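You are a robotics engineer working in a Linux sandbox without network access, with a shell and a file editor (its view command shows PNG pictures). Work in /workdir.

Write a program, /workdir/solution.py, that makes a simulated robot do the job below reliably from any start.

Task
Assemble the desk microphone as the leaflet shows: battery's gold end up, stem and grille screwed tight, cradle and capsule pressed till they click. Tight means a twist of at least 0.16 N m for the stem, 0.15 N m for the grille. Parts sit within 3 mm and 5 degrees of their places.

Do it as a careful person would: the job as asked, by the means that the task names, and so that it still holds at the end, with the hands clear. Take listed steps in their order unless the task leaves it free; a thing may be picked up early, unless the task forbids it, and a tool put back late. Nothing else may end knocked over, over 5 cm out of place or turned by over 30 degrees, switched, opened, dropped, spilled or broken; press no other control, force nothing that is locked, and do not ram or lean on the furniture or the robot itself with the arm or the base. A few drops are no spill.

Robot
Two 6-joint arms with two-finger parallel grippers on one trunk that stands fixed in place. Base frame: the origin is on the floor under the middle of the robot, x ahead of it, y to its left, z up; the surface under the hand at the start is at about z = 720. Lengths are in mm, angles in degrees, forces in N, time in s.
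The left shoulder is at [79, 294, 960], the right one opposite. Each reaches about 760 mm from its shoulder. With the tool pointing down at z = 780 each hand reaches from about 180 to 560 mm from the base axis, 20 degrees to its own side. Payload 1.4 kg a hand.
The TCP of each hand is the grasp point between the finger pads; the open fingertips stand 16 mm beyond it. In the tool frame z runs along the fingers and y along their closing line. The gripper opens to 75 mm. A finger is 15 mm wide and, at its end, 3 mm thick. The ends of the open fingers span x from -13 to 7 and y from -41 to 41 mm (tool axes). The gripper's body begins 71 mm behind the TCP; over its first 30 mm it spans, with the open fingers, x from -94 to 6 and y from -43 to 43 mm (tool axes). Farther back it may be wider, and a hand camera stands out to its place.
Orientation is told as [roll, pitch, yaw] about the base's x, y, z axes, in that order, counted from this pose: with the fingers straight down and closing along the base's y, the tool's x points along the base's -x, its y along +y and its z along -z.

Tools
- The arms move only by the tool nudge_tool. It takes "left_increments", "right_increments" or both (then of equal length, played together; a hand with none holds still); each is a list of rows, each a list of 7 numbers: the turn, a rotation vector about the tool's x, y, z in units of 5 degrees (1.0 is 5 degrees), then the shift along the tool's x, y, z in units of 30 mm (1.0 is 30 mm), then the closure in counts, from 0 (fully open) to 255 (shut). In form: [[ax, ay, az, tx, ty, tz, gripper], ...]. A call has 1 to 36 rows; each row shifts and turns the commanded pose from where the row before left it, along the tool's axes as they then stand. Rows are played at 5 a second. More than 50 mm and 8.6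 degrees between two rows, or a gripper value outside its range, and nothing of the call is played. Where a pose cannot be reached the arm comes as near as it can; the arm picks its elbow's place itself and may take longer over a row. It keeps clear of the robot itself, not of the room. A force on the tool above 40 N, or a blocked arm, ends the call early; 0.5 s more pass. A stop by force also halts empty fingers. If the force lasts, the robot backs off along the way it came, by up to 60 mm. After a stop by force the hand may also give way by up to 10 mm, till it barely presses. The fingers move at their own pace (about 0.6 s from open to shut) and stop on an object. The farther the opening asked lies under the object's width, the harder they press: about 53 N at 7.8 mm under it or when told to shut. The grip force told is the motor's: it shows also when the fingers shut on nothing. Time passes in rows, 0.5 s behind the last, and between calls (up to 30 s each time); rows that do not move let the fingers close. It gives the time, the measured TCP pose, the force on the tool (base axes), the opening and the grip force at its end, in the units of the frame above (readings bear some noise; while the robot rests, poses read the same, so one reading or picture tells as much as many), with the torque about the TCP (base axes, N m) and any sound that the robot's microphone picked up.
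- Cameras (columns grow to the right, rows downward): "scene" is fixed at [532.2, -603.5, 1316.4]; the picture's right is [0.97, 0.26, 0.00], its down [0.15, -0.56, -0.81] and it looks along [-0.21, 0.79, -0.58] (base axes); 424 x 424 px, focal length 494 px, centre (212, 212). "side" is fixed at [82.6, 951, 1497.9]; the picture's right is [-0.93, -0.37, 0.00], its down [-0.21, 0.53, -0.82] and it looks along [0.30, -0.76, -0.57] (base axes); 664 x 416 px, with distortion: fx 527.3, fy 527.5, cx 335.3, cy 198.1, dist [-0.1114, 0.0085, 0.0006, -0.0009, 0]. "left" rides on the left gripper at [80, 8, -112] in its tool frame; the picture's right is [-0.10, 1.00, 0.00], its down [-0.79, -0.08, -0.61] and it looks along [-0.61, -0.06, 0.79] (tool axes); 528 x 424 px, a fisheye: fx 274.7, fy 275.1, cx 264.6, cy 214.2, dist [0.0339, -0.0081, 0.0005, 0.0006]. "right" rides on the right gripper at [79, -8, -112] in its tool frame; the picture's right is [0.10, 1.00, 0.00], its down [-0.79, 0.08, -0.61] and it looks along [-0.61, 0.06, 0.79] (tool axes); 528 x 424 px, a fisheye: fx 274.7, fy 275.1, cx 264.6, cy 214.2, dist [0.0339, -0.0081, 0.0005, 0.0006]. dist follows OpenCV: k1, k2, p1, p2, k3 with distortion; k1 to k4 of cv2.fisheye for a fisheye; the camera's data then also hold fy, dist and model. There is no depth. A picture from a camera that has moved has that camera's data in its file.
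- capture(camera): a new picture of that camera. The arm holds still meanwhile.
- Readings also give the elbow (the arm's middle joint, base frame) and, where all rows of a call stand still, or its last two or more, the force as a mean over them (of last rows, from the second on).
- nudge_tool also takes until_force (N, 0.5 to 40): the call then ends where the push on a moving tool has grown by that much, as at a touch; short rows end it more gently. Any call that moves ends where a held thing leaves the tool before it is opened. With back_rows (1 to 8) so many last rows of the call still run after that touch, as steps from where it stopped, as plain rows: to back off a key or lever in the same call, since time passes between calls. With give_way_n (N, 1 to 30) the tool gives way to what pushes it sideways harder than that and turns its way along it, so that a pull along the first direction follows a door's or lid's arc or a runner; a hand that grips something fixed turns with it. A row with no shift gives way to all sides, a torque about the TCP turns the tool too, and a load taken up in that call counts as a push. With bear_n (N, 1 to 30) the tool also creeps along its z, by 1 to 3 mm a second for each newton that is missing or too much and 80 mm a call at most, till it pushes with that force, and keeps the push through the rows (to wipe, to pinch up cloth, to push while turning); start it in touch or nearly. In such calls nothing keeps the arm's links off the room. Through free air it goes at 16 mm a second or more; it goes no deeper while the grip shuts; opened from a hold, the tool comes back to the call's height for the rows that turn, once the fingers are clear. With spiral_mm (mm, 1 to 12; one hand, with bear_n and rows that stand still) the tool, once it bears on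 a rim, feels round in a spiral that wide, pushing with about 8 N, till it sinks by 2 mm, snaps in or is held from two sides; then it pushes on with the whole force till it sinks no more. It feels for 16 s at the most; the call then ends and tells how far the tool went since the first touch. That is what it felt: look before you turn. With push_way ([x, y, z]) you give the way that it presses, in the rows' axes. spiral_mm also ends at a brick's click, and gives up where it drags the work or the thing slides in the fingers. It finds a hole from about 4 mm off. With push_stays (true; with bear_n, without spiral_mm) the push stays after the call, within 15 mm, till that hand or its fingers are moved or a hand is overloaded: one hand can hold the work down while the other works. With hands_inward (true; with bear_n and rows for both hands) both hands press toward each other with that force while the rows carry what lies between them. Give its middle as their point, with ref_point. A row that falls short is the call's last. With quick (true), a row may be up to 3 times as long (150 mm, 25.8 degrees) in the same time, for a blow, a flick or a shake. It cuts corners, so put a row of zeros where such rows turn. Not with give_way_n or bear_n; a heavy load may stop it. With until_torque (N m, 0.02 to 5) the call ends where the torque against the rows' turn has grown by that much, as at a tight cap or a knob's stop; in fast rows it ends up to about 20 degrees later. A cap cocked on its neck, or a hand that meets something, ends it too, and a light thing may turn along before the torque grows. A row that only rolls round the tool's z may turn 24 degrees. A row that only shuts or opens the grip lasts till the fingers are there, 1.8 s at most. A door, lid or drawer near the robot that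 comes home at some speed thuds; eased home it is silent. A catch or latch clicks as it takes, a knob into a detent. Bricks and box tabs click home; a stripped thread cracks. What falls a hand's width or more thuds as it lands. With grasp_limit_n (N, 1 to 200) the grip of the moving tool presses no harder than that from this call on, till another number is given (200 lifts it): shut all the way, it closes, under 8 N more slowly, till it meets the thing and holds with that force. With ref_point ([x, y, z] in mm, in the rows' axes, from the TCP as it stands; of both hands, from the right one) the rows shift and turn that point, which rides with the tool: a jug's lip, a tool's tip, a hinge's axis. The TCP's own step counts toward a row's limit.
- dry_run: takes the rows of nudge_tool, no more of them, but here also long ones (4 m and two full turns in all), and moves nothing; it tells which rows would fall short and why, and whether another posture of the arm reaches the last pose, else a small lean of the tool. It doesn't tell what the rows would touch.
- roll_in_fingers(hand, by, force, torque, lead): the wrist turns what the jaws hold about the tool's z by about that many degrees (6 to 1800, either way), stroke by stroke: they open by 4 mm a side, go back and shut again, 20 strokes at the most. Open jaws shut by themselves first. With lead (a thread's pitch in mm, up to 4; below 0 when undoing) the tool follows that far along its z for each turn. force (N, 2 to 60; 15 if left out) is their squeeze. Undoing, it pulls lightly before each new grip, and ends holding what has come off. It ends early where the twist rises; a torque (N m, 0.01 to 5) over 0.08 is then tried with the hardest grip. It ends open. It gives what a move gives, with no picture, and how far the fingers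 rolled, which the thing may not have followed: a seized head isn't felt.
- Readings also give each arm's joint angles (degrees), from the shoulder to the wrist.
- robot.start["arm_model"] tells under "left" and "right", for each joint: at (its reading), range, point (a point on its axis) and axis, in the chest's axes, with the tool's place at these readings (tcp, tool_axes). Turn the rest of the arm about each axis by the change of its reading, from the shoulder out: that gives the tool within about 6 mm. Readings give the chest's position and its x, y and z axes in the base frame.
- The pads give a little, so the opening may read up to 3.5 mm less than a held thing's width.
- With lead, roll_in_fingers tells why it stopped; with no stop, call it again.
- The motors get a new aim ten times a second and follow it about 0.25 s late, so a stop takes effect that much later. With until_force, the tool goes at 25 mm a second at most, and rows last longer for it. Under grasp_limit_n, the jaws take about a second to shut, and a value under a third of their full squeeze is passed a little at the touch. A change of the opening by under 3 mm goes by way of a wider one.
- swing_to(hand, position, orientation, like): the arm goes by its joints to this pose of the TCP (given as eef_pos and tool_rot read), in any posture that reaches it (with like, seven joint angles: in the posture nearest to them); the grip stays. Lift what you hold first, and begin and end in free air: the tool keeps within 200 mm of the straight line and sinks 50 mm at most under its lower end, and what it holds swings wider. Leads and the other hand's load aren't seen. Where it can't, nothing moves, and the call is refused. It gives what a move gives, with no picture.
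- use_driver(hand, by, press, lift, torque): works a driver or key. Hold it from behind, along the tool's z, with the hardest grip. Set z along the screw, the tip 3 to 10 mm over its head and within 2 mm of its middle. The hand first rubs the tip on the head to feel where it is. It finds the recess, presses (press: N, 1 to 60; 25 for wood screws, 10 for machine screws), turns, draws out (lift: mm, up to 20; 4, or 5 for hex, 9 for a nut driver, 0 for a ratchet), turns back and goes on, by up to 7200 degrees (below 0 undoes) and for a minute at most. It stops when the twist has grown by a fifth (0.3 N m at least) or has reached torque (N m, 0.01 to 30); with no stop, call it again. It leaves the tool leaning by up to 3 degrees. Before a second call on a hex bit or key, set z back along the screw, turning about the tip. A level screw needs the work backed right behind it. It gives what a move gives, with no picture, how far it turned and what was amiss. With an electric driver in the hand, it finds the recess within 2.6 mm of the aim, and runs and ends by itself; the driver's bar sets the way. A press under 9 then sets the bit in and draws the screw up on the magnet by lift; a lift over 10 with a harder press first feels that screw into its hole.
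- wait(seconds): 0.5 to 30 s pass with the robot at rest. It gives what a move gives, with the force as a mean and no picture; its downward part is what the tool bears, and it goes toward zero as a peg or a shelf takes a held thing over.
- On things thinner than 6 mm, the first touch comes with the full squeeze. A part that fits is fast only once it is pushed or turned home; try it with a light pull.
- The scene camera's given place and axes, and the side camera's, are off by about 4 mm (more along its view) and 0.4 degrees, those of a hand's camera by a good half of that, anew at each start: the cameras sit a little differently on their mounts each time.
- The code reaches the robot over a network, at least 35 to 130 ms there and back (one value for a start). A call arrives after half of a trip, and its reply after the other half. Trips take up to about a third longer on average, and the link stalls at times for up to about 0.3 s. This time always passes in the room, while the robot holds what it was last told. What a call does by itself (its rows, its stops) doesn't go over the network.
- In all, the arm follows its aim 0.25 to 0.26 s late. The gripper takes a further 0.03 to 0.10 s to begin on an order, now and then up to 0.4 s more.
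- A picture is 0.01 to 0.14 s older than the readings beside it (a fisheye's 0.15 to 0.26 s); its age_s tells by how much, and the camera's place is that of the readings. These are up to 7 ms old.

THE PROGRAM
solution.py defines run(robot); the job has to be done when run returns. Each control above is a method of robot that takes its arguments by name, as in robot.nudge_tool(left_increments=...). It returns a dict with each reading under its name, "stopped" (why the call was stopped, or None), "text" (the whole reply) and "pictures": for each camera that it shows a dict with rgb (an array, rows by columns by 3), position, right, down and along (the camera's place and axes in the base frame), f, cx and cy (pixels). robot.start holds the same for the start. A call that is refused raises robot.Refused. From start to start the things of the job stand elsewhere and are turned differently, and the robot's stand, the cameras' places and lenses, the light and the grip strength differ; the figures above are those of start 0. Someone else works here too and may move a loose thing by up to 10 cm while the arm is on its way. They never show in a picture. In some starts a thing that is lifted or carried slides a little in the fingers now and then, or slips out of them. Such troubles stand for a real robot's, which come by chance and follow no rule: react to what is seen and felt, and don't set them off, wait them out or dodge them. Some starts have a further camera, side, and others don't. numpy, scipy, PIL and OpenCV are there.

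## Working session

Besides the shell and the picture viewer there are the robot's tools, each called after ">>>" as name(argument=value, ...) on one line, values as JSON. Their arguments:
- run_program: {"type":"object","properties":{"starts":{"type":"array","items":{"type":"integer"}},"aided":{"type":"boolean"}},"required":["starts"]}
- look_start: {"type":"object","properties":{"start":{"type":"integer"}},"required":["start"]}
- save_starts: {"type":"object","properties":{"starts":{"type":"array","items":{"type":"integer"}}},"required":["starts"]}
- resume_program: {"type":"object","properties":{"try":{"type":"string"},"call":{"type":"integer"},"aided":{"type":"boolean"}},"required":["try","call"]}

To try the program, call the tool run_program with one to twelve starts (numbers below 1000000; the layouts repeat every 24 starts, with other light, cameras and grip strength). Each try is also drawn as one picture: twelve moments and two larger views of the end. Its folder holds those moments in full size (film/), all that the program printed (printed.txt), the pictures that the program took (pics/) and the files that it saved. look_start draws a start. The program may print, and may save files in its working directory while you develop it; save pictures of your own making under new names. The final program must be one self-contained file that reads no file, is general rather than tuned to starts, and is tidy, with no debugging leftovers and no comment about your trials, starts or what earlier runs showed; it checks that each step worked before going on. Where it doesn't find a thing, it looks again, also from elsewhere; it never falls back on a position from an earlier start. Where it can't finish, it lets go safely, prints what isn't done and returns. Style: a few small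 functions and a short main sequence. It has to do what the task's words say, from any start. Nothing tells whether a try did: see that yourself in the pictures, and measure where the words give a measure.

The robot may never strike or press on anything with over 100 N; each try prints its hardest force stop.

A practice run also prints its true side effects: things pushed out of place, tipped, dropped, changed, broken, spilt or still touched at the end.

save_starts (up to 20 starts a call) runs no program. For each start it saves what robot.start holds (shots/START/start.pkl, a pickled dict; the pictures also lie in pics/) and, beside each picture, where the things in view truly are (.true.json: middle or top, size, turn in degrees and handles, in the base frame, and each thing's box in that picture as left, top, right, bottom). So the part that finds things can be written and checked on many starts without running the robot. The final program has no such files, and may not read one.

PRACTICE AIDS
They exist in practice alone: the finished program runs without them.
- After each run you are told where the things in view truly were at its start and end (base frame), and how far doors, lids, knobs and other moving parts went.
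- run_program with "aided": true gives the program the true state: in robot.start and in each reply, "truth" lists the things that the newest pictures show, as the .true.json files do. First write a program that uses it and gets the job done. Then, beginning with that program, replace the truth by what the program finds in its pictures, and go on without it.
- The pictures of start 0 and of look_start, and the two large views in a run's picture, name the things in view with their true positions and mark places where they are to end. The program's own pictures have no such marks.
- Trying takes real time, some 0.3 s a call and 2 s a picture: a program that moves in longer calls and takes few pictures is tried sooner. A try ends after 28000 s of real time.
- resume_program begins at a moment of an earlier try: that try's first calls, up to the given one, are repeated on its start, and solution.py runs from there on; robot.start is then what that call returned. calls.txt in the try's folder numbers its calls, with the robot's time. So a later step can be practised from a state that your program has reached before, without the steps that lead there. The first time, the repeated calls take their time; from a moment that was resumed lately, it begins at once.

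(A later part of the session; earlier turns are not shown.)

```bash
cd /workdir; wc -l src/*.py; cat src/a_geom.py src/b_vision.py
```

```text
  206 src/a_geom.py
  265 src/b_vision.py
  113 src/c_arm.py
  207 src/d_move.py
  144 src/e_find.py
  175 src/f_world.py
  124 src/g_plan.py
  329 src/h_job.py
 1563 total
"""Assembles the desk microphone with two light arms and their hand cameras.

Lengths are in mm, angles in degrees, poses are 4x4 matrices in the base frame.
The arms' readings are some degrees off, so every picture is matched against edge models of the
parts, and a Kalman filter estimates the parts' poses and each arm's errors together.
"""
import functools
import itertools
from collections import namedtuple

import cv2
import numpy as np
from scipy.ndimage import distance_transform_edt
from scipy.spatial import ConvexHull
from scipy.spatial.distance import cdist
from scipy.spatial.transform import Rotation

TABLE_Z = 720.0
X, Y, Z = np.eye(3)
RANDOM = np.random.default_rng(0)


class Trouble(Exception):
    """A step did not work."""


# ---------------------------------------------------------------------------------- poses

def frame(shift=(0, 0, 0), turn=(0, 0, 0)):
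    """Pose(s) from shift(s) and rotation vector(s)."""
    shift, turn = np.broadcast_arrays(np.asarray(shift, float), np.asarray(turn, float))
    pose = np.zeros(shift.shape[:-1] + (4, 4))
    rotation = Rotation.from_rotvec(np.radians(turn).reshape(-1, 3))
    pose[..., :3, :3] = rotation.as_matrix().reshape(shift.shape + (3,))
    pose[..., :3, 3], pose[..., 3, 3] = shift, 1
    return pose


def spin(axis, angle):
    return frame(turn=np.multiply.outer(angle, axis))


def turn_of(pose):
    return Rotation.from_matrix(pose[..., :3, :3]).as_rotvec(degrees=True)


def carry(pose, points):
    """Points (n, 3) given in the frame of pose(s), in the frame that those are given in."""
    return points @ np.swapaxes(pose[..., :3, :3], -1, -2) + pose[..., None, :3, 3]


def inv(pose):
    return np.linalg.inv(pose)


def norm(vectors):
    return np.linalg.norm(vectors, axis=-1)


def adjoint(pose):
    """Maps a small shift and turn along a pose's own axes to the same about the base's origin."""
    axes = pose[:3, :3]
    lever = np.radians(np.cross(pose[:3, 3], axes.T).T)
    return np.block([[axes, lever], [np.zeros((3, 3)), axes]])


def apart(one, other):
    """The distance and the angle between two poses."""
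    way = inv(one) @ other
    return np.array([norm(way[..., :3, 3]).max(), norm(turn_of(way)).max()])


def straight(start, end, shift, turn):
    """Poses on the straight way from start to end, at most such a shift and turn apart."""
    shares = np.linspace(0, 1, int(max(apart(start, end) / (shift, turn))) + 2)[1:, None]
    poses = start @ frame(turn=shares * turn_of(inv(start) @ end))
    poses[:, :3, 3] += shares * (end[:3, 3] - start[:3, 3])
    return poses


def raised(pose, height):
    return frame(np.multiply.outer(height, Z)) @ pose


# --------------------------------------------------------------------------------- shapes

def ring(radius, z, centre=(0, 0), count=32):
    angles = np.linspace(0, 2 * np.pi, count, endpoint=False)
    return np.c_[radius * np.cos(angles) + centre[0], radius * np.sin(angles) + centre[1],
                 np.full(count, z)]


def lathe(*profile, centre=(0, 0)):
    return np.vstack([ring(radius, z, centre) for radius, z in profile])


def oblong(x0, x1, y0, y1, z, corner=0.0):
    """A level rectangle with rounded corners."""
    arc = ring(corner, z, count=16) if corner else np.tile([0.0, 0, z], (16, 1))
    centres = [(x1 - corner, y1 - corner), (x0 + corner, y1 - corner),
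               (x0 + corner, y0 + corner), (x1 - corner, y0 + corner)]
    return np.array([arc[(4 * k + j) % 16] + [*centres[k], 0] for k in range(4) for j in range(5)])


def box(x0, x1, y0, y1, z0, z1):
    return np.array(list(itertools.product((x0, x1), (y0, y1), (z0, z1))), float)


def along(start, end, spacing):
    """Rows of (point, direction) along a line."""
    length, count = norm(end - start), max(1, round(norm((end - start) / spacing)))
    return [[*(start + (end - start) * (k + 0.5) / count), *((end - start) / length)]
            for k in range(count) if length > 0.1]


class Shape:
    """Convex solids, and closed lines on them that show as edges."""

    def __init__(self, solids, lines=(), sunk=(), spacing=3.0, outlined=True):
        self.solids = [np.array(solid, float) for solid in solids]
        self.planes, edges = [], []
        for solid in self.solids:
            hull = ConvexHull(solid)
            self.planes.append(np.unique(hull.equations.round(3), axis=0))
            for face, k in itertools.product(range(len(hull.simplices) * outlined), range(3)):
                other = hull.neighbors[face, k]
                sides = hull.equations[[face, other], :3]
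                if other > face and sides[0] @ sides[1] < 0.9999:
                    ends = solid[np.delete(hull.simplices[face], k)]
                    edges += [[*row, *sides.ravel(), 1.5] for row in along(*ends, spacing)]
        for depth, group in ((1.5, lines), (10, sunk)):
            for line in map(np.array, group):
                for ends in zip(line, np.roll(line, -1, axis=0)[:len(line) - (len(line) == 2)]):
                    edges += [[*row, *Z, *-Z, depth] for row in along(*ends, spacing)]
        self.edges = np.array(edges).reshape(-1, 13)
        self.height = max(solid[:, 2].max() for solid in self.solids)

    def edges_from(self, eye):
        """Points, directions and depths below the surface of the lines and the outline."""
        view = eye - self.edges[:, :3]
        one, other = ((view * self.edges[:, k:k + 3]).sum(1) for k in (6, 9))
        edges = self.edges[one * other < 0]
        return edges[:, :3], edges[:, 3:6], edges[:, 12]

    def hides(self, points, eye, depths, grown):
        """Whether the solids, grown by so much, stand between the eye and the points."""
        view = eye - points
        starts = points + view * (depths / norm(view))[:, None]
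        hidden = np.zeros(len(points), bool)
        for planes in self.planes:
            rate = view @ planes[:, :3].T + 1e-9
            crossing = (grown - planes[:, 3] - starts @ planes[:, :3].T) / rate
            enter = np.where(rate < 0, crossing, 0).max(1).clip(0)
            hidden |= enter < np.where(rate > 0, crossing, 1).min(1).clip(None, 1)
        return hidden

    def distance(self, points):
        """A lower bound on the points' distance from the solids."""
        result = np.full(points.shape[:-1], np.inf)
        for solid, planes in zip(self.solids, self.planes):
            gap = norm(np.maximum(0, np.maximum(solid.min(0) - points, points - solid.max(0))))
            near = gap < 75
            faces = (points[near] @ planes[:, :3].T + planes[:, 3]).max(-1)
            gap[near] = np.where(faces > 0, np.maximum(faces, gap[near]), faces)
            result = np.minimum(result, gap)
        return result


def finger(side):
    """A finger in the tool's frame, with its pad in the plane y = 0."""
    tip = [(-8, 0, 15.4), (5.3, 0, 15.4), (5.4, 2.1, 15.4), (-8, 2.1, 15.4)]
    waist = [(-29, 0, -16.7), (7.6, 0, -16.7), (7.6, 6.1, -16.7), (-29, 6.1, -16.7)]
    root = [(-52, 0, -50), (7.9, 0, -50), (7.9, 19.8, -50), (-52, 19.8, -50)]
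    lines = [[(-7.7, 0, 13.9), (-39.4, 0, -32)], [(5.44, 2.2, 14.24), (7.61, 6.12, -16.7)],
             [(7.61, 6.12, -16.7), (7.88, 19.79, -49.9)], [(-5.9, 0.23, 15), (-0.9, 0.35, 15.36)]]
    solids = [tip + waist, waist + root, box(-94, 11, 0, 23, -72, -50)]
    return Shape([np.array(solid) * (1, side, 1) for solid in solids],
                 [np.array(line) * (1, side, 1) for line in lines], outlined=False)


STUD, SOCKET, PLATE = 11.5, -46.5, 17.5       # on the foot: two places along its y, and its top
SHEET = np.array([(-210.4, -60.3, 4.7), (210.4, -60.3, 4.7), (210.4, 17.2, 295), (-210.4, 17.2, 295)])
DISC = [carry(frame((0, 0, 146), (90, 0, 0)), ring(30, z)) for z in (-3.8, 3.8)]
SHAPES = {
    "foot": Shape([np.vstack([oblong(-w, w, -w - 11.6, w + 11.6, z, 12)
                              for w, z in ((51, 0), (52, 1.5), (52, 15.8), (50.5, PLATE))]),
                   lathe((4.8, PLATE), (4.8, 29), (4, 30), centre=(0, STUD))],
                  [oblong(-6.6, 6.6, SOCKET - 4.6, SOCKET + 4.6, PLATE)], spacing=5),
    "stem": Shape([lathe((13, 0), (13, 35.3), (12.4, 36)), lathe((5.9, 36), (5.9, 46.8), (4.8, 48))],
                  [ring(12.5, 36), ring(4.8, 48, count=12)]),
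    "cradle": Shape([lathe((12, 0), (12, 12)), lathe((26.7, 12), (26.7, 40.7))], [ring(22.1, 41), ring(26.7, 40.7)]),
    "body": Shape([lathe((20, 0), (20.9, 1.3), (20.9, 59), (19.5, 61)), lathe((18.5, 61), (18.5, 70.9))],
                  [ring(13.65, 70.8), ring(18.4, 70.9)], sunk=[ring(7.5, 64, count=16)]),
    "battery": Shape([lathe((6.9, 0.4), (6.9, 48.7))], [ring(6.75, 48.7, count=16), ring(6.95, 33.6, count=16)]),
    "capsule": Shape([lathe((12.9, 0), (12.9, 30), (11, 32))], [ring(10.5, 32.1)]),
    "sleeve": Shape([lathe((17.4, 0), (17.4, 29.2), (15, 32))], [ring(17.4, 29.2)]),
    "grille": Shape([lathe((22, 0), (22, 43.4), (19, 47))], [ring(19, 47), ring(21.9, 43.4)]),
    "shield": Shape([box(-6, 6, -4, 4, 1.3, 14), box(-7, 7, -5, 5, 14, 29.5), lathe((3.5, 29.5), (3.5, 117)),
                     np.vstack(DISC)], [oblong(-7, 7, -5, 5, 29.5)], spacing=(3, 1, 7)),
    "holder": Shape([np.vstack([oblong(-86, 38, -18, 18, z, 4) for z in (0, 16.2)])],
                    [oblong(-86, 38, -18, 18, 16.2, 4), ring(7.5, 16.2, (-66, 0), 16)], spacing=6),
    "leaflet": Shape([np.vstack([SHEET, oblong(-210, 210, -60, 60, 0)])], [SHEET], spacing=12,
                     outlined=False),
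}
FINGERS = {side: finger(side) for side in (-1, 1)}
PALM = Shape([box(-94, 8, -45, 45, -101, -58)], outlined=False)


# ------------------------------------------------------------------------------- pictures

MATERIALS = {                                 # logs of brightness, redness and blueness; their spreads
    "table": (-0.15, -0.01, 0, 0.5, 0.035, 0.03), "mirror": (-0.5, -0.02, 0, 0.35, 0.04, 0.03),
    "steel": (-0.1, 0.13, 0.075, 0.45, 0.03, 0.035), "white": (0.25, 0.13, 0.06, 0.25, 0.04, 0.04),
    "dark": (-1.3, 0.14, 0.11, 0.7, 0.04, 0.04), "black": (-2.3, 0.13, 0.1, 0.4, 0.1, 0.07),
    "cord": (-1.7, 0.4, 0.02, 0.4, 0.2, 0.05), "blue": (-1.4, -0.27, 0.62, 0.45, 0.14, 0.2),
    "green": (-0.9, -0.45, -0.38, 0.4, 0.18, 0.15), "gold": (-0.5, 0.22, -0.62, 0.5, 0.08, 0.22),
    "orange": (-0.6, 0.72, -0.72, 0.7, 0.17, 0.22),
}


class Picture:
    """A hand camera's fisheye picture, prepared for finding edges."""

    def __init__(self, data):
        self.data = data
        self.rgb = cv2.GaussianBlur(data["rgb"].astype(np.float32) / 255, (0, 0), 0.6)
        self.size = np.array(self.rgb.shape[1::-1])
        self.slopes = [cv2.Sobel(self.rgb, cv2.CV_32F, *order, ksize=1) / 2 for order in ((1, 0), (0, 1))]
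        gain = 1 / (0.25 + cv2.blur(self.rgb.max(2), (9, 9)))
        ways = ring(1, 0, count=16)[:8, :2].astype(np.float32)
        across = [norm(self.slopes[0] * x + self.slopes[1] * y) * gain for x, y in ways]
        self.bands, self.crests = np.zeros((2, 8, *gain.shape), np.float32)
        for k, way in enumerate(ways):
            clear = np.maximum(across[k] - across[k - 4], 0)
            flanks = [cv2.warpAffine(across[k], np.c_[np.eye(2), step * way], self.size) for step in (-1.5, 1.5)]
            self.bands[k] = cv2.GaussianBlur(clear / (clear + 0.03), (0, 0), 0.7)
            self.crests[k] = cv2.GaussianBlur(clear / (clear + 0.04) * (across[k] >= np.maximum(*flanks)), (0, 0), 0.7)

    def materials(self):
        """How well each pixel's colour, beside the green table's, fits each material (0 to 1)."""
        red, green, blue = np.moveaxis(np.log(self.rgb + 0.04), -1, 0)
        colours = np.dstack([green, red - green, blue - green])
        plain = colours[(green > -1.7) & (abs(colours[..., 1:]) < 0.35).all(-1)]
        greenness = -plain[:, 1:].mean(1)
        colours -= np.median(plain[greenness > np.percentile(greenness, 95) - 0.04], axis=0)
        return {name: 1 / (1 + (norm((colours - row[:3]) / row[3:]) / 2.5) ** 4) for name, row in MATERIALS.items()}

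    def project(self, points):
        """Pixels of points in the camera's frame."""
        data = self.data
        radius = norm(points[..., :2]) + 1e-9
        angle = np.arctan2(radius, points[..., 2])
        scale = angle * np.polyval([*data["dist"][::-1], 1], np.minimum(angle, 1.4) ** 2) / radius
        return points[..., :2] * scale[..., None] * (data["f"], data["fy"]) + (data["cx"] - 0.5, data["cy"] - 0.5)

    def shows(self, pixels):
        offset = np.abs(pixels - self.size / 2)
        return (offset < self.size / 2 - 4).all(-1) & (norm(offset) < 0.55 * self.size[0])

    def index(self, pixels):
        return tuple(np.moveaxis(np.rint(pixels).clip(0, self.size - 1).astype(int), -1, 0)[::-1])

    def edge_score(self, pixels, normals, sharp):
        """How clearly the picture has an edge across each normal (0 to 1), near the pixel or right on it."""
        bins = np.rint(np.arctan2(normals[..., 1], normals[..., 0]) * 8 / np.pi).astype(int) % 8
        return (self.crests if sharp else self.bands)[(bins, *self.index(pixels))]

    def nearest_edges(self, pixels, normals, reach):
        """How far along each normal the best edge lies, and how much to trust it."""
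        steps = np.arange(-reach - 1, reach + 1.1, 0.5)
        probes = (pixels[:, None] + steps[:, None] * normals[:, None]).astype(np.float32)
        dx, dy = (cv2.remap(slope, probes, None, cv2.INTER_LINEAR) for slope in self.slopes)
        nx, ny = normals.T[..., None, None]
        across, lengthwise = norm(dx * nx + dy * ny), norm(dy * nx - dx * ny)
        mid = across[:, 2:-2]
        peak = (mid >= across[:, 1:-3]) & (mid > across[:, 3:-1]) & (mid > 1.5 * lengthwise[:, 2:-2])
        best = (peak * np.sqrt(mid) * np.exp(-0.5 * (steps[2:-2] / reach) ** 2)).argmax(1) + 2
        before, top, after = (across[np.arange(len(best)), best + k] for k in (-2, 0, 2))
        offsets = steps[best] + (0.5 * (before - after) / (before - 2 * top + after - 1e-9)).clip(-0.5, 0.5)
        return offsets, peak.any(1) * ((top - 0.008) / 0.04).clip(0, 1)


# --------------------------------------------------------------------------------- filter

class Filter:
    """The joint covariance of all that is estimated."""

    def __init__(self):
        self.covariance, self.members = np.zeros((0, 0)), []

    def add(self, member, spread):
        count = len(self.covariance)
        self.covariance = np.pad(self.covariance, (0, len(spread)))
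        self.members.append(member)
        index = np.arange(count, count + len(spread))
        self.loosen(index, spread)
        return index

    def loosen(self, index, spread, kept=0.0):
        """Keeps a share of these values' errors, and adds new ones."""
        self.covariance[:, index] *= kept
        self.covariance.T[:, index] *= kept
        self.covariance[index, index] += np.square(spread)

    def nudge(self, step):
        for member in self.members:
            member.nudge(step[member.index])

    def gain(self, rows):
        spread = self.covariance @ rows.T
        return np.linalg.solve(rows @ spread + np.eye(len(rows)), spread.T).T


class Body:
    """Something rigid whose pose is estimated, on its parent (None: the room)."""

    def __init__(self, name, shape, estimate):
        self.name, self.shape, self.estimate = name, shape, estimate
        self.parent, self.local, self.known, self.seen, self.rated, self.tries = None, np.eye(4), False, False, 0, 0
        self.index = estimate.add(self, np.zeros(6))
        self.freedom = np.array([1, 1, 0, 0, 0, name in ("foot", "holder", "leaflet")])

    @property
    def pose(self):
        return self.parent.pose @ self.local if self.parent else self.local

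    @property
    def root(self):
        """The body that it rides on in the end, or itself."""
        return self.parent.root if isinstance(self.parent, Body) else self

    def put(self, parent, local, spread):
        self.parent, self.local, self.known, self.seen = parent, local, True, False
        self.estimate.loosen(self.index, spread)

    def lose(self):
        """Takes the body to be somewhere on the table, most likely under where it was."""
        self.put(None, frame((*self.pose[:2, 3], TABLE_Z)), np.zeros(6))
        self.known = False

    def slacken(self, spread):
        """Lets the body have shifted and turned by so much in its parent's frame."""
        root = adjoint(inv(self.local)) * spread
        self.estimate.covariance[np.ix_(self.index, self.index)] += root @ root.T

    def slacken_own(self, spread):
        """Lets the body have shifted and turned by so much along its own axes."""
        self.estimate.loosen(self.index, spread, 1)

    def nudge(self, step):
        self.local = self.local @ frame(step[:3], step[3:])

    def motion(self):
        """How the body moves with each estimated value."""
        motion = self.parent.motion() if self.parent else np.zeros((6, len(self.estimate.covariance)))
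        motion[:, self.index] += adjoint(self.pose)
        return motion


def hidden(points, eye, bodies, depths=1.5):
    """Which points, each allowed to lie so deep under a surface, these bodies hide from an eye's pose."""
    result, depths = np.zeros(len(points), bool), np.broadcast_to(depths, len(points))
    for body in bodies:
        there, left = inv(body.pose), ~result
        result[left] = body.shape.hides(carry(there, points[left]), (there @ eye)[:3, 3], depths[left],
                                        2.0 if body.name == "hand" else -0.6)
    return result


class Sighting:
    """A body's visible edges in one picture."""

    def __init__(self, body, camera, picture, others):
        self.body, self.camera, self.picture = body, camera, picture
        view = inv(camera.pose) @ body.pose
        points, directions, depths = body.shape.edges_from(inv(view)[:3, 3])
        keep = picture.shows(picture.project(carry(view, points)))
        keep[keep] = ~hidden(carry(body.pose, points[keep]), camera.pose, others, depths[keep])
        self.points, self.directions = points[keep], directions[keep]
        self.share, self.score, self.seen = keep.sum() / max(len(keep), 1), 0.0, False

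    def linearise(self):
        """Pixels, edge normals, the pixels' change with the body's pose, and that pose's change
        with each estimated value."""
        view, project = inv(self.camera.pose) @ self.body.pose, self.picture.project
        pixels = project(carry(view, self.points))
        ahead = project(carry(view, self.points + 0.1 * self.directions)) - pixels
        normals = ahead[:, ::-1] * (1, -1) / (norm(ahead)[:, None] + 1e-12)
        steps = 0.01 * np.eye(6)
        change = (project(carry(view @ frame(steps[:, :3], steps[:, 3:]), self.points)) - pixels) / 0.01
        motion = adjoint(inv(self.body.pose)) @ (self.body.motion() - self.camera.motion())
        return pixels, normals, change, motion

    def search(self, spread=None):
        """Finds the step to the best fitting pose, within a spread or what the estimate allows."""
        if spread is None:
            motion = self.linearise()[3]
            values, vectors = np.linalg.eigh(motion @ self.body.estimate.covariance @ motion.T)
            spread = vectors * np.sqrt(values.clip(0))
        self.step, self.score, self.blur = best_step([self], spread)

    def equations(self, reach, step=np.zeros(6)):
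        """Six weighted equations on the estimated values, from the edges near the body's."""
        pixels, normals, change, motion = self.linearise()
        slopes = (change * normals).sum(-1).T
        offsets, trust = self.picture.nearest_edges(pixels + np.tensordot(step, change, 1), normals, reach)
        self.quality = np.mean(trust.clip(0, 0.3) / 0.3 * (abs(offsets) < 0.8))
        weights = trust / (1 + (3 * offsets / reach) ** 2) ** 2
        weights = np.sqrt(weights / (1 + weights.sum() / 30)) / 0.35
        basis, triangle = np.linalg.qr(slopes * weights[:, None])
        return triangle @ motion, basis.T @ (weights * (offsets + slopes @ step))

    def match(self, spread):
        """Searches for the body; the wider the search, the better it has to fit."""
        self.search(spread)
        rows, misses = self.equations(2, self.step)
        self.seen = self.score > np.interp(self.blur, (2, 8), (0.2, 0.45)) and self.quality > 0.3
        if self.seen and self.blur > 5 and self.body.name in PATCHES and self.body.parent is None:
            fit = self.body.pose @ frame(*np.split(self.step, 2))
            self.seen = likeness(PATCHES[self.body.name], fit, self.camera, self.picture) > 0.55
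        return rows, misses


def best_step(sightings, spread, sharp=False):
    """The step of a body, within a spread, that fits its edges best in all these sightings; the sum
    of their scores; and how many pixels wide the search was."""
    views, best, blur = [], np.zeros(6), 0
    for sighting in sightings:
        pixels, normals, change, _ = sighting.linearise()
        change = np.tensordot(spread.T, change, 1)
        views.append((sighting.picture, pixels, normals, change))
        blur = max(blur, np.sqrt((change ** 2).sum((0, 2)).mean()))
    for width, count in ((1.6, int(np.clip(40 * blur ** 2, 100, 5000))), (3 / max(blur, 3), 300), (1 / max(blur, 2), 200)):
        tries, scores = best + np.vstack([np.zeros(6), RANDOM.normal(0, width, (count, 6))]), np.zeros(count + 1)
        for picture, pixels, normals, change in views:
            scores += picture.edge_score(pixels + np.tensordot(tries, change, 1), normals, sharp).mean(1)
        winner = np.argmax(scores - 0.003 * (tries ** 2).sum(1))
        best = tries[winner]
    return spread @ best, scores[winner], blur


def absorb(estimate, camera, picture, bodies, others, spread=None):
    """Corrects the estimate by these bodies in a picture. Returns the sightings of those in view."""
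    prior, moved, sightings = estimate.covariance.copy(), 0, {}
    for body in bodies * 2:
        if body in sightings and (sightings[body].seen or sightings[body].blur < 3):
            continue
        sighting = Sighting(body, camera, picture, [other for other in others if not other.name == body.name == "hand"])
        if len(sighting.points) < 14:
            continue
        sightings[body] = sighting
        rows, misses = sighting.match(spread)
        if sighting.seen:
            body.seen = True
            gain = estimate.gain(rows)
            estimate.nudge(gain @ misses)
            estimate.covariance -= gain @ rows @ estimate.covariance
            moved = moved + gain @ misses
    seen = [sighting for sighting in sightings.values() if sighting.seen]
    if seen:
        estimate.covariance = prior
        for reach in (2.5, 2, 1.5, 1.5):
            rows, misses = map(np.concatenate, zip(*(sighting.equations(reach) for sighting in seen)))
            gain = estimate.gain(rows)
            step = gain @ (misses + rows @ moved) - moved
            estimate.nudge(step)
            moved = moved + step
        posterior = prior - gain @ rows @ prior
        estimate.covariance = (posterior + posterior.T) / 2
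    return sightings
```

```bash
cd /workdir; cat src/c_arm.py src/d_move.py
```

```text
# ----------------------------------------------------------------------------------- arms

DOWN = spin(Y, 180)                           # the tool pointing down, closing along y
AXES = np.array([Z, Y, Y, Y, X, Z])
LINKS = np.array([(0, 0, 0), (20, 0, 0), (0, 0, 264), (245, 0, 60), (0, 0, -74), (0, 0, 0)], float)
STRAIGHT = -76.2                              # the elbow's angle with the arm stretched out
FLANGE = frame((-44, 0, -166.3)) @ DOWN
LIMITS = np.array([(-140, 140), (-88, 118), (-88, 85), (-178, -2), (-88, 88), (-118, 118)], float)


def joint_frames(joints):
    """The frames of the six joints and the tool, from the arm's mount."""
    frames, pose = [], np.eye(4)
    for link, axis, angle in zip(LINKS, AXES, np.moveaxis(joints, -1, 0)):
        pose = pose @ frame(link, np.multiply.outer(angle, axis))
        frames.append(pose)
    return np.stack(frames + [pose @ FLANGE], axis=-3)


def joints_for(tool):
    """Joint angles for tool pose(s) given from the arm's mount; out of reach, the elbow's is -90."""
    wrist = tool @ inv(FLANGE)
    x, y, z = np.moveaxis(wrist[..., :3, 3], -1, 0)
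    swivel = np.degrees(np.arctan2(y, x))
    m = spin(Z, -swivel) @ wrist
    pitch = np.arctan2(m[..., 0, 2], m[..., 2, 2])
    out = np.hypot(x, y) - LINKS[1, 0] - LINKS[4, 2] * np.sin(pitch)
    up = z - LINKS[4, 2] * np.cos(pitch)
    upper, fore = norm(LINKS[2:4])
    cosine = (out ** 2 + up ** 2 - upper ** 2 - fore ** 2) / (2 * upper * fore)
    bend = np.arccos(cosine.clip(-1, 1))
    shoulder = np.arctan2(out, up) - np.arctan2(fore * np.sin(bend), upper + fore * np.cos(bend))
    elbow = np.where(cosine < 1, bend - np.arctan2(LINKS[3, 0], LINKS[3, 2]), -np.pi / 2)
    angles = [shoulder, elbow, pitch - shoulder - elbow, np.arcsin(-m[..., 1, 2].clip(-1, 1)),
              np.arctan2(m[..., 1, 0], m[..., 1, 1])]
    return np.stack([swivel, *map(np.degrees, angles)], axis=-1)


def sags(joints):
    """How far the hand's weight bends each joint and takes up its backlash."""
    frames = joint_frames(joints)
    hand = carry(frames[..., 6, :, :], np.array([(-44.0, 0, -125)]))
    axes = (frames[..., :6, :3, :3] @ AXES[..., None])[..., 0]
    levers = (np.cross(hand - frames[..., :6, :3, 3], -Z) * axes).sum(-1)
    return levers * (0, 1.2, 0.25, 2.5, 0, 0) / 1000 + np.tanh(levers / 15) * (0, 0.12, 0, 0.1, 0.3, 0)


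class Kinematics:
    """An arm's estimated errors: its joints' offsets and play, and its mount's shift and turn."""

    OFFSETS, PLAY, SHIFT, TURN = slice(0, 6), slice(6, 12), slice(12, 15), slice(15, 18)
    PLAY_SPREAD = np.array([0.17, 0.09, 0.12, 0.25, 0.3, 0.25])

    def __init__(self, side, estimate, start):
        self.side, self.estimate = side, estimate
        swivel, shoulder = np.array(start["arm_model"][side]["point"][:2]) + start["chest position"]
        self.mount, self.joints = np.array([*swivel[:2], shoulder[2]]), np.zeros(6)
        self.errors = np.r_[np.zeros(12), 0, 0, -2.3, 0, -0.9, 0]
        self.index = estimate.add(self, np.r_[0.3, 0.3, 0.45, 3.3, 1.7, 3.5, self.PLAY_SPREAD, 15, 5, 3, 0.2, 0.35, 0.3])
        self.take(start)
        rows = (adjoint(inv(self.pose)) @ self.motion())[:3] / 4      # a hanging tool's place reads well
        estimate.covariance -= estimate.gain(rows) @ rows @ estimate.covariance

    def take(self, reading):
        axes = Rotation.from_euler("xyz", reading[f"{self.side}_tool_rot"], degrees=True)
        self.read = frame(reading[f"{self.side}_eef_pos"], axes.as_rotvec(degrees=True)) @ DOWN
        joints = joints_for(frame(-self.mount) @ self.read)
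        kept = 1 / (1 + abs(joints - self.joints) / 4)
        self.joints, self.sags = joints, sags(joints + self.errors[self.OFFSETS])
        self.errors[self.PLAY] *= kept
        self.estimate.loosen(self.index[self.PLAY], self.PLAY_SPREAD * np.sqrt(1 - kept ** 2), kept)
        self.nudge(0)

    def doubt(self, times):
        self.estimate.loosen(self.index[self.PLAY], times * self.PLAY_SPREAD, 1)

    def nudge(self, step):
        self.errors += step
        self.base = frame(self.mount + self.errors[self.SHIFT], self.errors[self.TURN])
        self.offsets = self.errors[self.OFFSETS] + self.errors[self.PLAY]
        self.frames = self.base @ joint_frames(self.joints + self.offsets + self.sags)
        self.pose = self.frames[6]

    def motion(self):
        turns = np.array([adjoint(pose)[:, 3:] @ axis for pose, axis in zip(self.frames, AXES)]).T
        motion = np.zeros((6, len(self.estimate.covariance)))
        motion[:, self.index] = np.hstack([turns, turns, adjoint(self.base)])
        return motion

    def solve(self, poses):
        """The true joint angles that put the tool at these poses."""
        return joints_for(inv(self.base) @ poses)

    def joints_read(self, poses):
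        joints = self.solve(poses)
        return joints - self.offsets - sags(joints)

    def readings_at(self, poses):
        """What the tool's pose reads at these true poses."""
        return frame(self.mount) @ joint_frames(self.joints_read(poses))[..., 6, :, :]

    def slack(self, poses):
        """How far the joints are from their limits at these poses; a stretched elbow counts as near one."""
        joints = self.joints_read(poses)
        stretch = np.interp(joints[..., 2], (-90, -66, -48, 85), (-12, 0, 4, 70))
        return np.minimum(np.minimum(joints - LIMITS[:, 0], LIMITS[:, 1] - joints).min(-1), stretch)


def camera_pose(data):
    axes = Rotation.from_matrix(np.array([data["right"], data["down"], data["along"]]).T)
    return frame(data["position"], axes.as_rotvec(degrees=True))


def beads(start, end, radius):
    """Balls (x, y, z, radius) that cover a rod."""
    count = int(norm(np.subtract(end, start)) / (1.2 * radius)) + 2
    return [[*point, radius] for point in np.linspace(start, end, count)]


def hand_balls(width):
    """Balls that cover the gripper and its camera, in the tool's frame."""
    balls = beads((-44, 0, -100), (-44, 0, -170), 33) + beads((0, 0, -122), (70, 0, -122), 10)
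    for y in (-27, 0, 27):
        balls += beads((-77, y, -85), (-11, y, -85), 20)
    for z, front, back, radius in ((13, -6, 3, 2.5), (8, -9, 3, 3), (2, -13, 3, 3.5), (-6, -18, 3, 4),
                                   (-15, -24, 3, 5), (-27, -30, 1, 7), (-41, -38, -1, 10), (-58, -82, -2, 13)):
        for y in np.array((-1, 1)) * (width / 2 + 0.7 * radius):
            balls += beads((front, y, z), (back, y, z), radius)
    return np.array(balls + [[88, y, -122, 17] for y in (-9, 9)])


LINK_BALLS = {2: np.array(beads((0, 0, 30), (245, 0, 60), 34)),
              4: np.array([(64, 0, 0, 40), (35, 0, 0, 36), (-10, 0, 0, 36), (0, 0, 74, 42)], float)}
PLATFORM = Shape([box(-100, 160, -450, 450, 780, 858)]
                 + [lathe((75, 858), (75, 1000), centre=(60, y)) for y in (-300, 300)], outlined=False)


def stance(point, heading, pitch=0):
    """The tool's pose at a point, with its fingers swung from straight down toward the heading."""
    return frame(point, np.multiply.outer(heading, Z)) @ spin(Y, -np.asarray(pitch)) @ DOWN


class Arm:
    """Moves one arm to true poses, clear of what is known."""

    def __init__(self, side, world):
        self.side, self.world, start = side, world, world.robot.start
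        self.kin = Kinematics(side, world.estimate, start)
        self.camera = Body("camera", None, world.estimate)
        self.camera.put(self.kin, inv(self.kin.read) @ camera_pose(start["pictures"][side]), [2.3] * 3 + [0.25] * 3)
        self.hand = [Body("hand", shape, world.estimate) for shape in (FINGERS[-1], FINGERS[1], PALM)]
        self.rest = stance((230, 1.35 * self.kin.mount[1], 985), 0)
        self.aim, self.closure = self.kin.read, 0           # what the motors were last told
        self.sag = np.eye(4)                                # from the reading to the aim, in free air
        self.held, self.grip, self.retreat = None, None, None

    @property
    def pose(self):
        return self.kin.pose

    @property
    def other(self):
        return next(arm for arm in self.world.arms if arm is not self)

    def shift_to(self, pose, start):
        """The shift of the TCP, or of the underside of what is held, between two poses of the tool."""
        return ((pose - start) @ (self.held.local if self.held else np.eye(4)))[:3, 3]

    def take(self, reading):
        self.kin.take(reading)
        self.width, self.force = reading[f"{self.side}_width"], np.array(reading[f"{self.side}_force"])
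        for body, side in zip(self.hand, (-1, 1, 0)):
            body.put(self.kin, frame(side * self.width / 2 * Y), [0, 0.3 * abs(side), 0, 0, 0, 0])

    def balls(self, poses, width, load=None):
        """Centres and radii of balls that cover the arm and its load at these poses."""
        frames = self.kin.base @ joint_frames(self.kin.solve(poses))
        groups = [(6, hand_balls(width)), *LINK_BALLS.items()]
        if load:
            groups.append((6, np.pad(carry(load.local, load.shape.edges[::9, :3]), ((0, 0), (0, 1)))))
        centres = [carry(frames[..., link, :, :], balls[:, :3]) for link, balls in groups]
        return np.concatenate(centres, -2), np.concatenate([balls[:, 3] for _, balls in groups])

    def gaps(self, poses, width, ignored=(), beside=None):
        """Each ball's distance from the nearest obstacle; the other arm may be imagined elsewhere."""
        centres, radii = self.balls(poses, width, None if self.held in ignored else self.held)
        gaps = self.world.clearance(centres, [self.held, *ignored])
        theirs, sizes = self.other.balls(*beside or (self.other.pose, self.other.width))
        near = ((centres > theirs.min(0) - 110) & (centres < theirs.max(0) + 110)).all(-1)
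        gaps[near] = np.minimum(gaps[near], (cdist(centres[near], theirs) - sizes).min(1))
        return gaps - radii

    def room(self, poses, width, ignored=(), beside=None):
        """How well the arm fits at these poses: 0 is touching or out of reach, 1 is ample."""
        room = (self.kin.slack(poses) / 16).clip(0, 1)
        reached = room > 0
        if reached.any():
            gaps = self.gaps(poses[reached], width, ignored, beside)
            ample, hand = np.full(gaps.shape[-1], 30.0), hand_balls(width)
            ample[:len(hand)] = np.interp(-hand[:, 2], (-13, 60, 120), (6, 20, 30))
            centres, radii = self.balls(poses[reached], width)
            tidy = np.interp((self.world.clutter_gaps(centres) - radii).min(-1), (0, 12), (0.5, 1))
            room[reached] = np.minimum(room[reached], (gaps / ample).min(-1)) * tidy
        return room

    def rows(self, aims):
        steps = inv([self.aim, *aims[:-1]]) @ aims
        rows = [[*turn_of(step) / 5, *step[:3, 3] / 30, self.closure] for step in steps]
        return {f"{self.side}_increments": np.array(rows).tolist()}

    def allowed(self, poses):
        """Whether the robot's own check lets the arm through these poses."""
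        aims = self.kin.readings_at(poses[::-(len(poses) // 36 + 1)][::-1])
        return "every row is in reach" in self.world.robot.dry_run(**self.rows(aims))["text"]

    def play(self, aims, shift=45, turn=8, **options):
        """Goes through poses as they read. Returns whether a stop on torque ended that."""
        aims = np.vstack([straight(*ends, shift, turn) for ends in itertools.pairwise([self.aim, *aims])])
        for first in range(0, len(aims), 36):
            reply = self.world.robot.nudge_tool(**self.rows(aims[first:first + 36]), **options)
            self.world.take(reply)
            anew = reply["stopped"] or "now the measured" in reply["text"]
            self.aim = self.kin.read if anew else aims[:first + 36][-1]
            if reply["stopped"] and "torque grew" not in reply["stopped"]:
                raise Trouble(reply["stopped"])
            if reply["stopped"]:
                return True
        return False

    def aims_for(self, poses):
        if self.kin.slack(poses).min() < min(self.kin.slack(self.pose), 0) - 2.5:
            raise Trouble(f"the {self.side} arm can't reach that far")
        return self.kin.readings_at(poses)

    def follow(self, poses, *pace):
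        """Goes through true poses in free air."""
        droop = self.shift_to(self.sag @ self.kin.read, self.kin.read)[2]
        self.play(raised(self.aims_for(poses), np.clip(droop, 0, 15) * bool(self.held)), *pace)
        if (apart(self.aim, self.kin.read) > (28, 8)).any():
            self.relax()
            raise Trouble(f"the {self.side} arm has fallen short")
        self.sag = self.aim @ inv(self.kin.read)

    def creep(self, goal, way, pace=12, push=6, near=0.8, done=lambda: False):
        """Nears the goal along a way, mending its course step by step, till it is there or is
        held back with so many newtons."""
        mendings = 3
        for _ in range(40):
            miss, lag = self.shift_to(goal, self.pose), self.shift_to(self.aim, self.sag @ self.kin.read)
            left, resistance = miss @ way, min(-self.force @ way, lag @ way)
            mendings, aside = mendings - (left < near), norm(miss - left * way)
            there = left < near and (aside < near or mendings < 0)
            if there or resistance > (push if aside < 6 else 6) or lag @ way > 5 + 2.5 * push or done():
                break
            step = min(np.clip(0.45 * left, 3, pace) + np.clip(0.4 * resistance - 1, 0, 4), max(left, 1.5))
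            target, drift = self.sag @ self.aims_for(goal), 0.8 * (lag - lag @ way * way)
            ahead = self.shift_to(self.aim, target) @ way + step * (left >= near)
            self.play([frame(ahead * way + drift.clip(-3, 3)) @ target], 12, 4)

    def relax(self):
        """Stops pushing."""
        if apart(self.aim, self.kin.read)[0] > 4:
            self.play([self.kin.read], 10, 4)

    def leg(self, start, end, pace):
        """Poses on the joints' straight way from start to end, setting off and arriving gently."""
        start, end = self.kin.solve(start), self.kin.solve(end)
        poses = joint_frames(np.linspace(start, end, 6))[:, 6]
        stretch = abs(np.log(max(start[2] - STRAIGHT, 10) / max(end[2] - STRAIGHT, 10)))
        count = int(max(*7.9 * apart(poses[:-1], poses[1:]) * (1, 6) / pace, 18 * stretch)) + 2
        shares = np.sin(np.arange(1, count + 1) * np.pi / 2 / count) ** 2
        return self.kin.base @ joint_frames(start + np.outer(shares, end - start))[:, 6]

    def ways_to(self, goal, margin, detours):
        """Yields short ways to the goal, as poses, that keep a margin from everything."""
        ends = np.array([self.pose, goal])
        places, leasts = self.balls(ends, self.width, self.held)[0], self.gaps(ends, self.width)

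        def clear(start, end):
            poses = self.leg(start, end, 22)
            gone = norm(self.balls(poses, self.width, self.held)[0][:, None] - places)
            needed = np.minimum(leasts.min(1)[:, None] - 2 + 0.01 * margin * gone, margin).min(1)
            return (self.gaps(poses, self.width) > needed).all()

        def near(end):
            inward = (self.kin.mount - end[:3, 3]) * (1, 1, 0)
            shifts = RANDOM.uniform((-0.05, 0), (0.4, 260), (detours, 2)) @ np.array([inward, Z])
            shifts += RANDOM.normal(0, 0.15, (detours, 3)) * norm(shifts)[:, None]
            poses = frame(shifts) @ end @ frame(np.outer(RANDOM.uniform(-40, 0, detours), Z))
            poses = poses @ spin(Y, RANDOM.normal(0, 0.08, detours) * norm(shifts))
            return [end] + [via for via in poses[self.kin.slack(poses) > 4] if clear(end, via)]

        ways = np.array([(ends[0], *vias, goal) for vias in itertools.product(near(ends[0]), near(goal))])
        lengths = norm(np.diff(self.kin.solve(ways), axis=1) * (4, 4, 3, 2, 2, 1)).sum(1)
        ways = list(ways[lengths.argsort()])
        for way in ways[:40] + ways[40::len(ways) // 150 + 1]:
            if clear(*way[1:3]):
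                yield np.vstack([self.leg(a, b, 36) for a, b in itertools.pairwise(way) if (a != b).any()])

    def travel(self, goal):
        """Goes to a pose by a way that keeps clear of everything."""
        if (apart(self.pose, goal) < (10, 4)).all():
            return
        for margin, detours in ((25, 1), (25, 25), (18, 60), (8, 120)):
            for way in itertools.islice(self.ways_to(goal, margin, detours), 4):
                if self.allowed(way):
                    return self.follow(way)
        if goal is self.rest or apart(self.pose, self.rest)[0] < 30:
            raise Trouble(f"the {self.side} arm has no clear way")
        self.travel(self.rest)
        self.travel(goal)

    def set_grip(self, width, **options):
        self.closure = float(np.clip(255 * (1 - width / 75), 0, 255))
        self.play([self.aim], **options)
        if 0 < width < self.width - 8:
            self.set_grip(75)
            raise Trouble("something is between the fingers")
```

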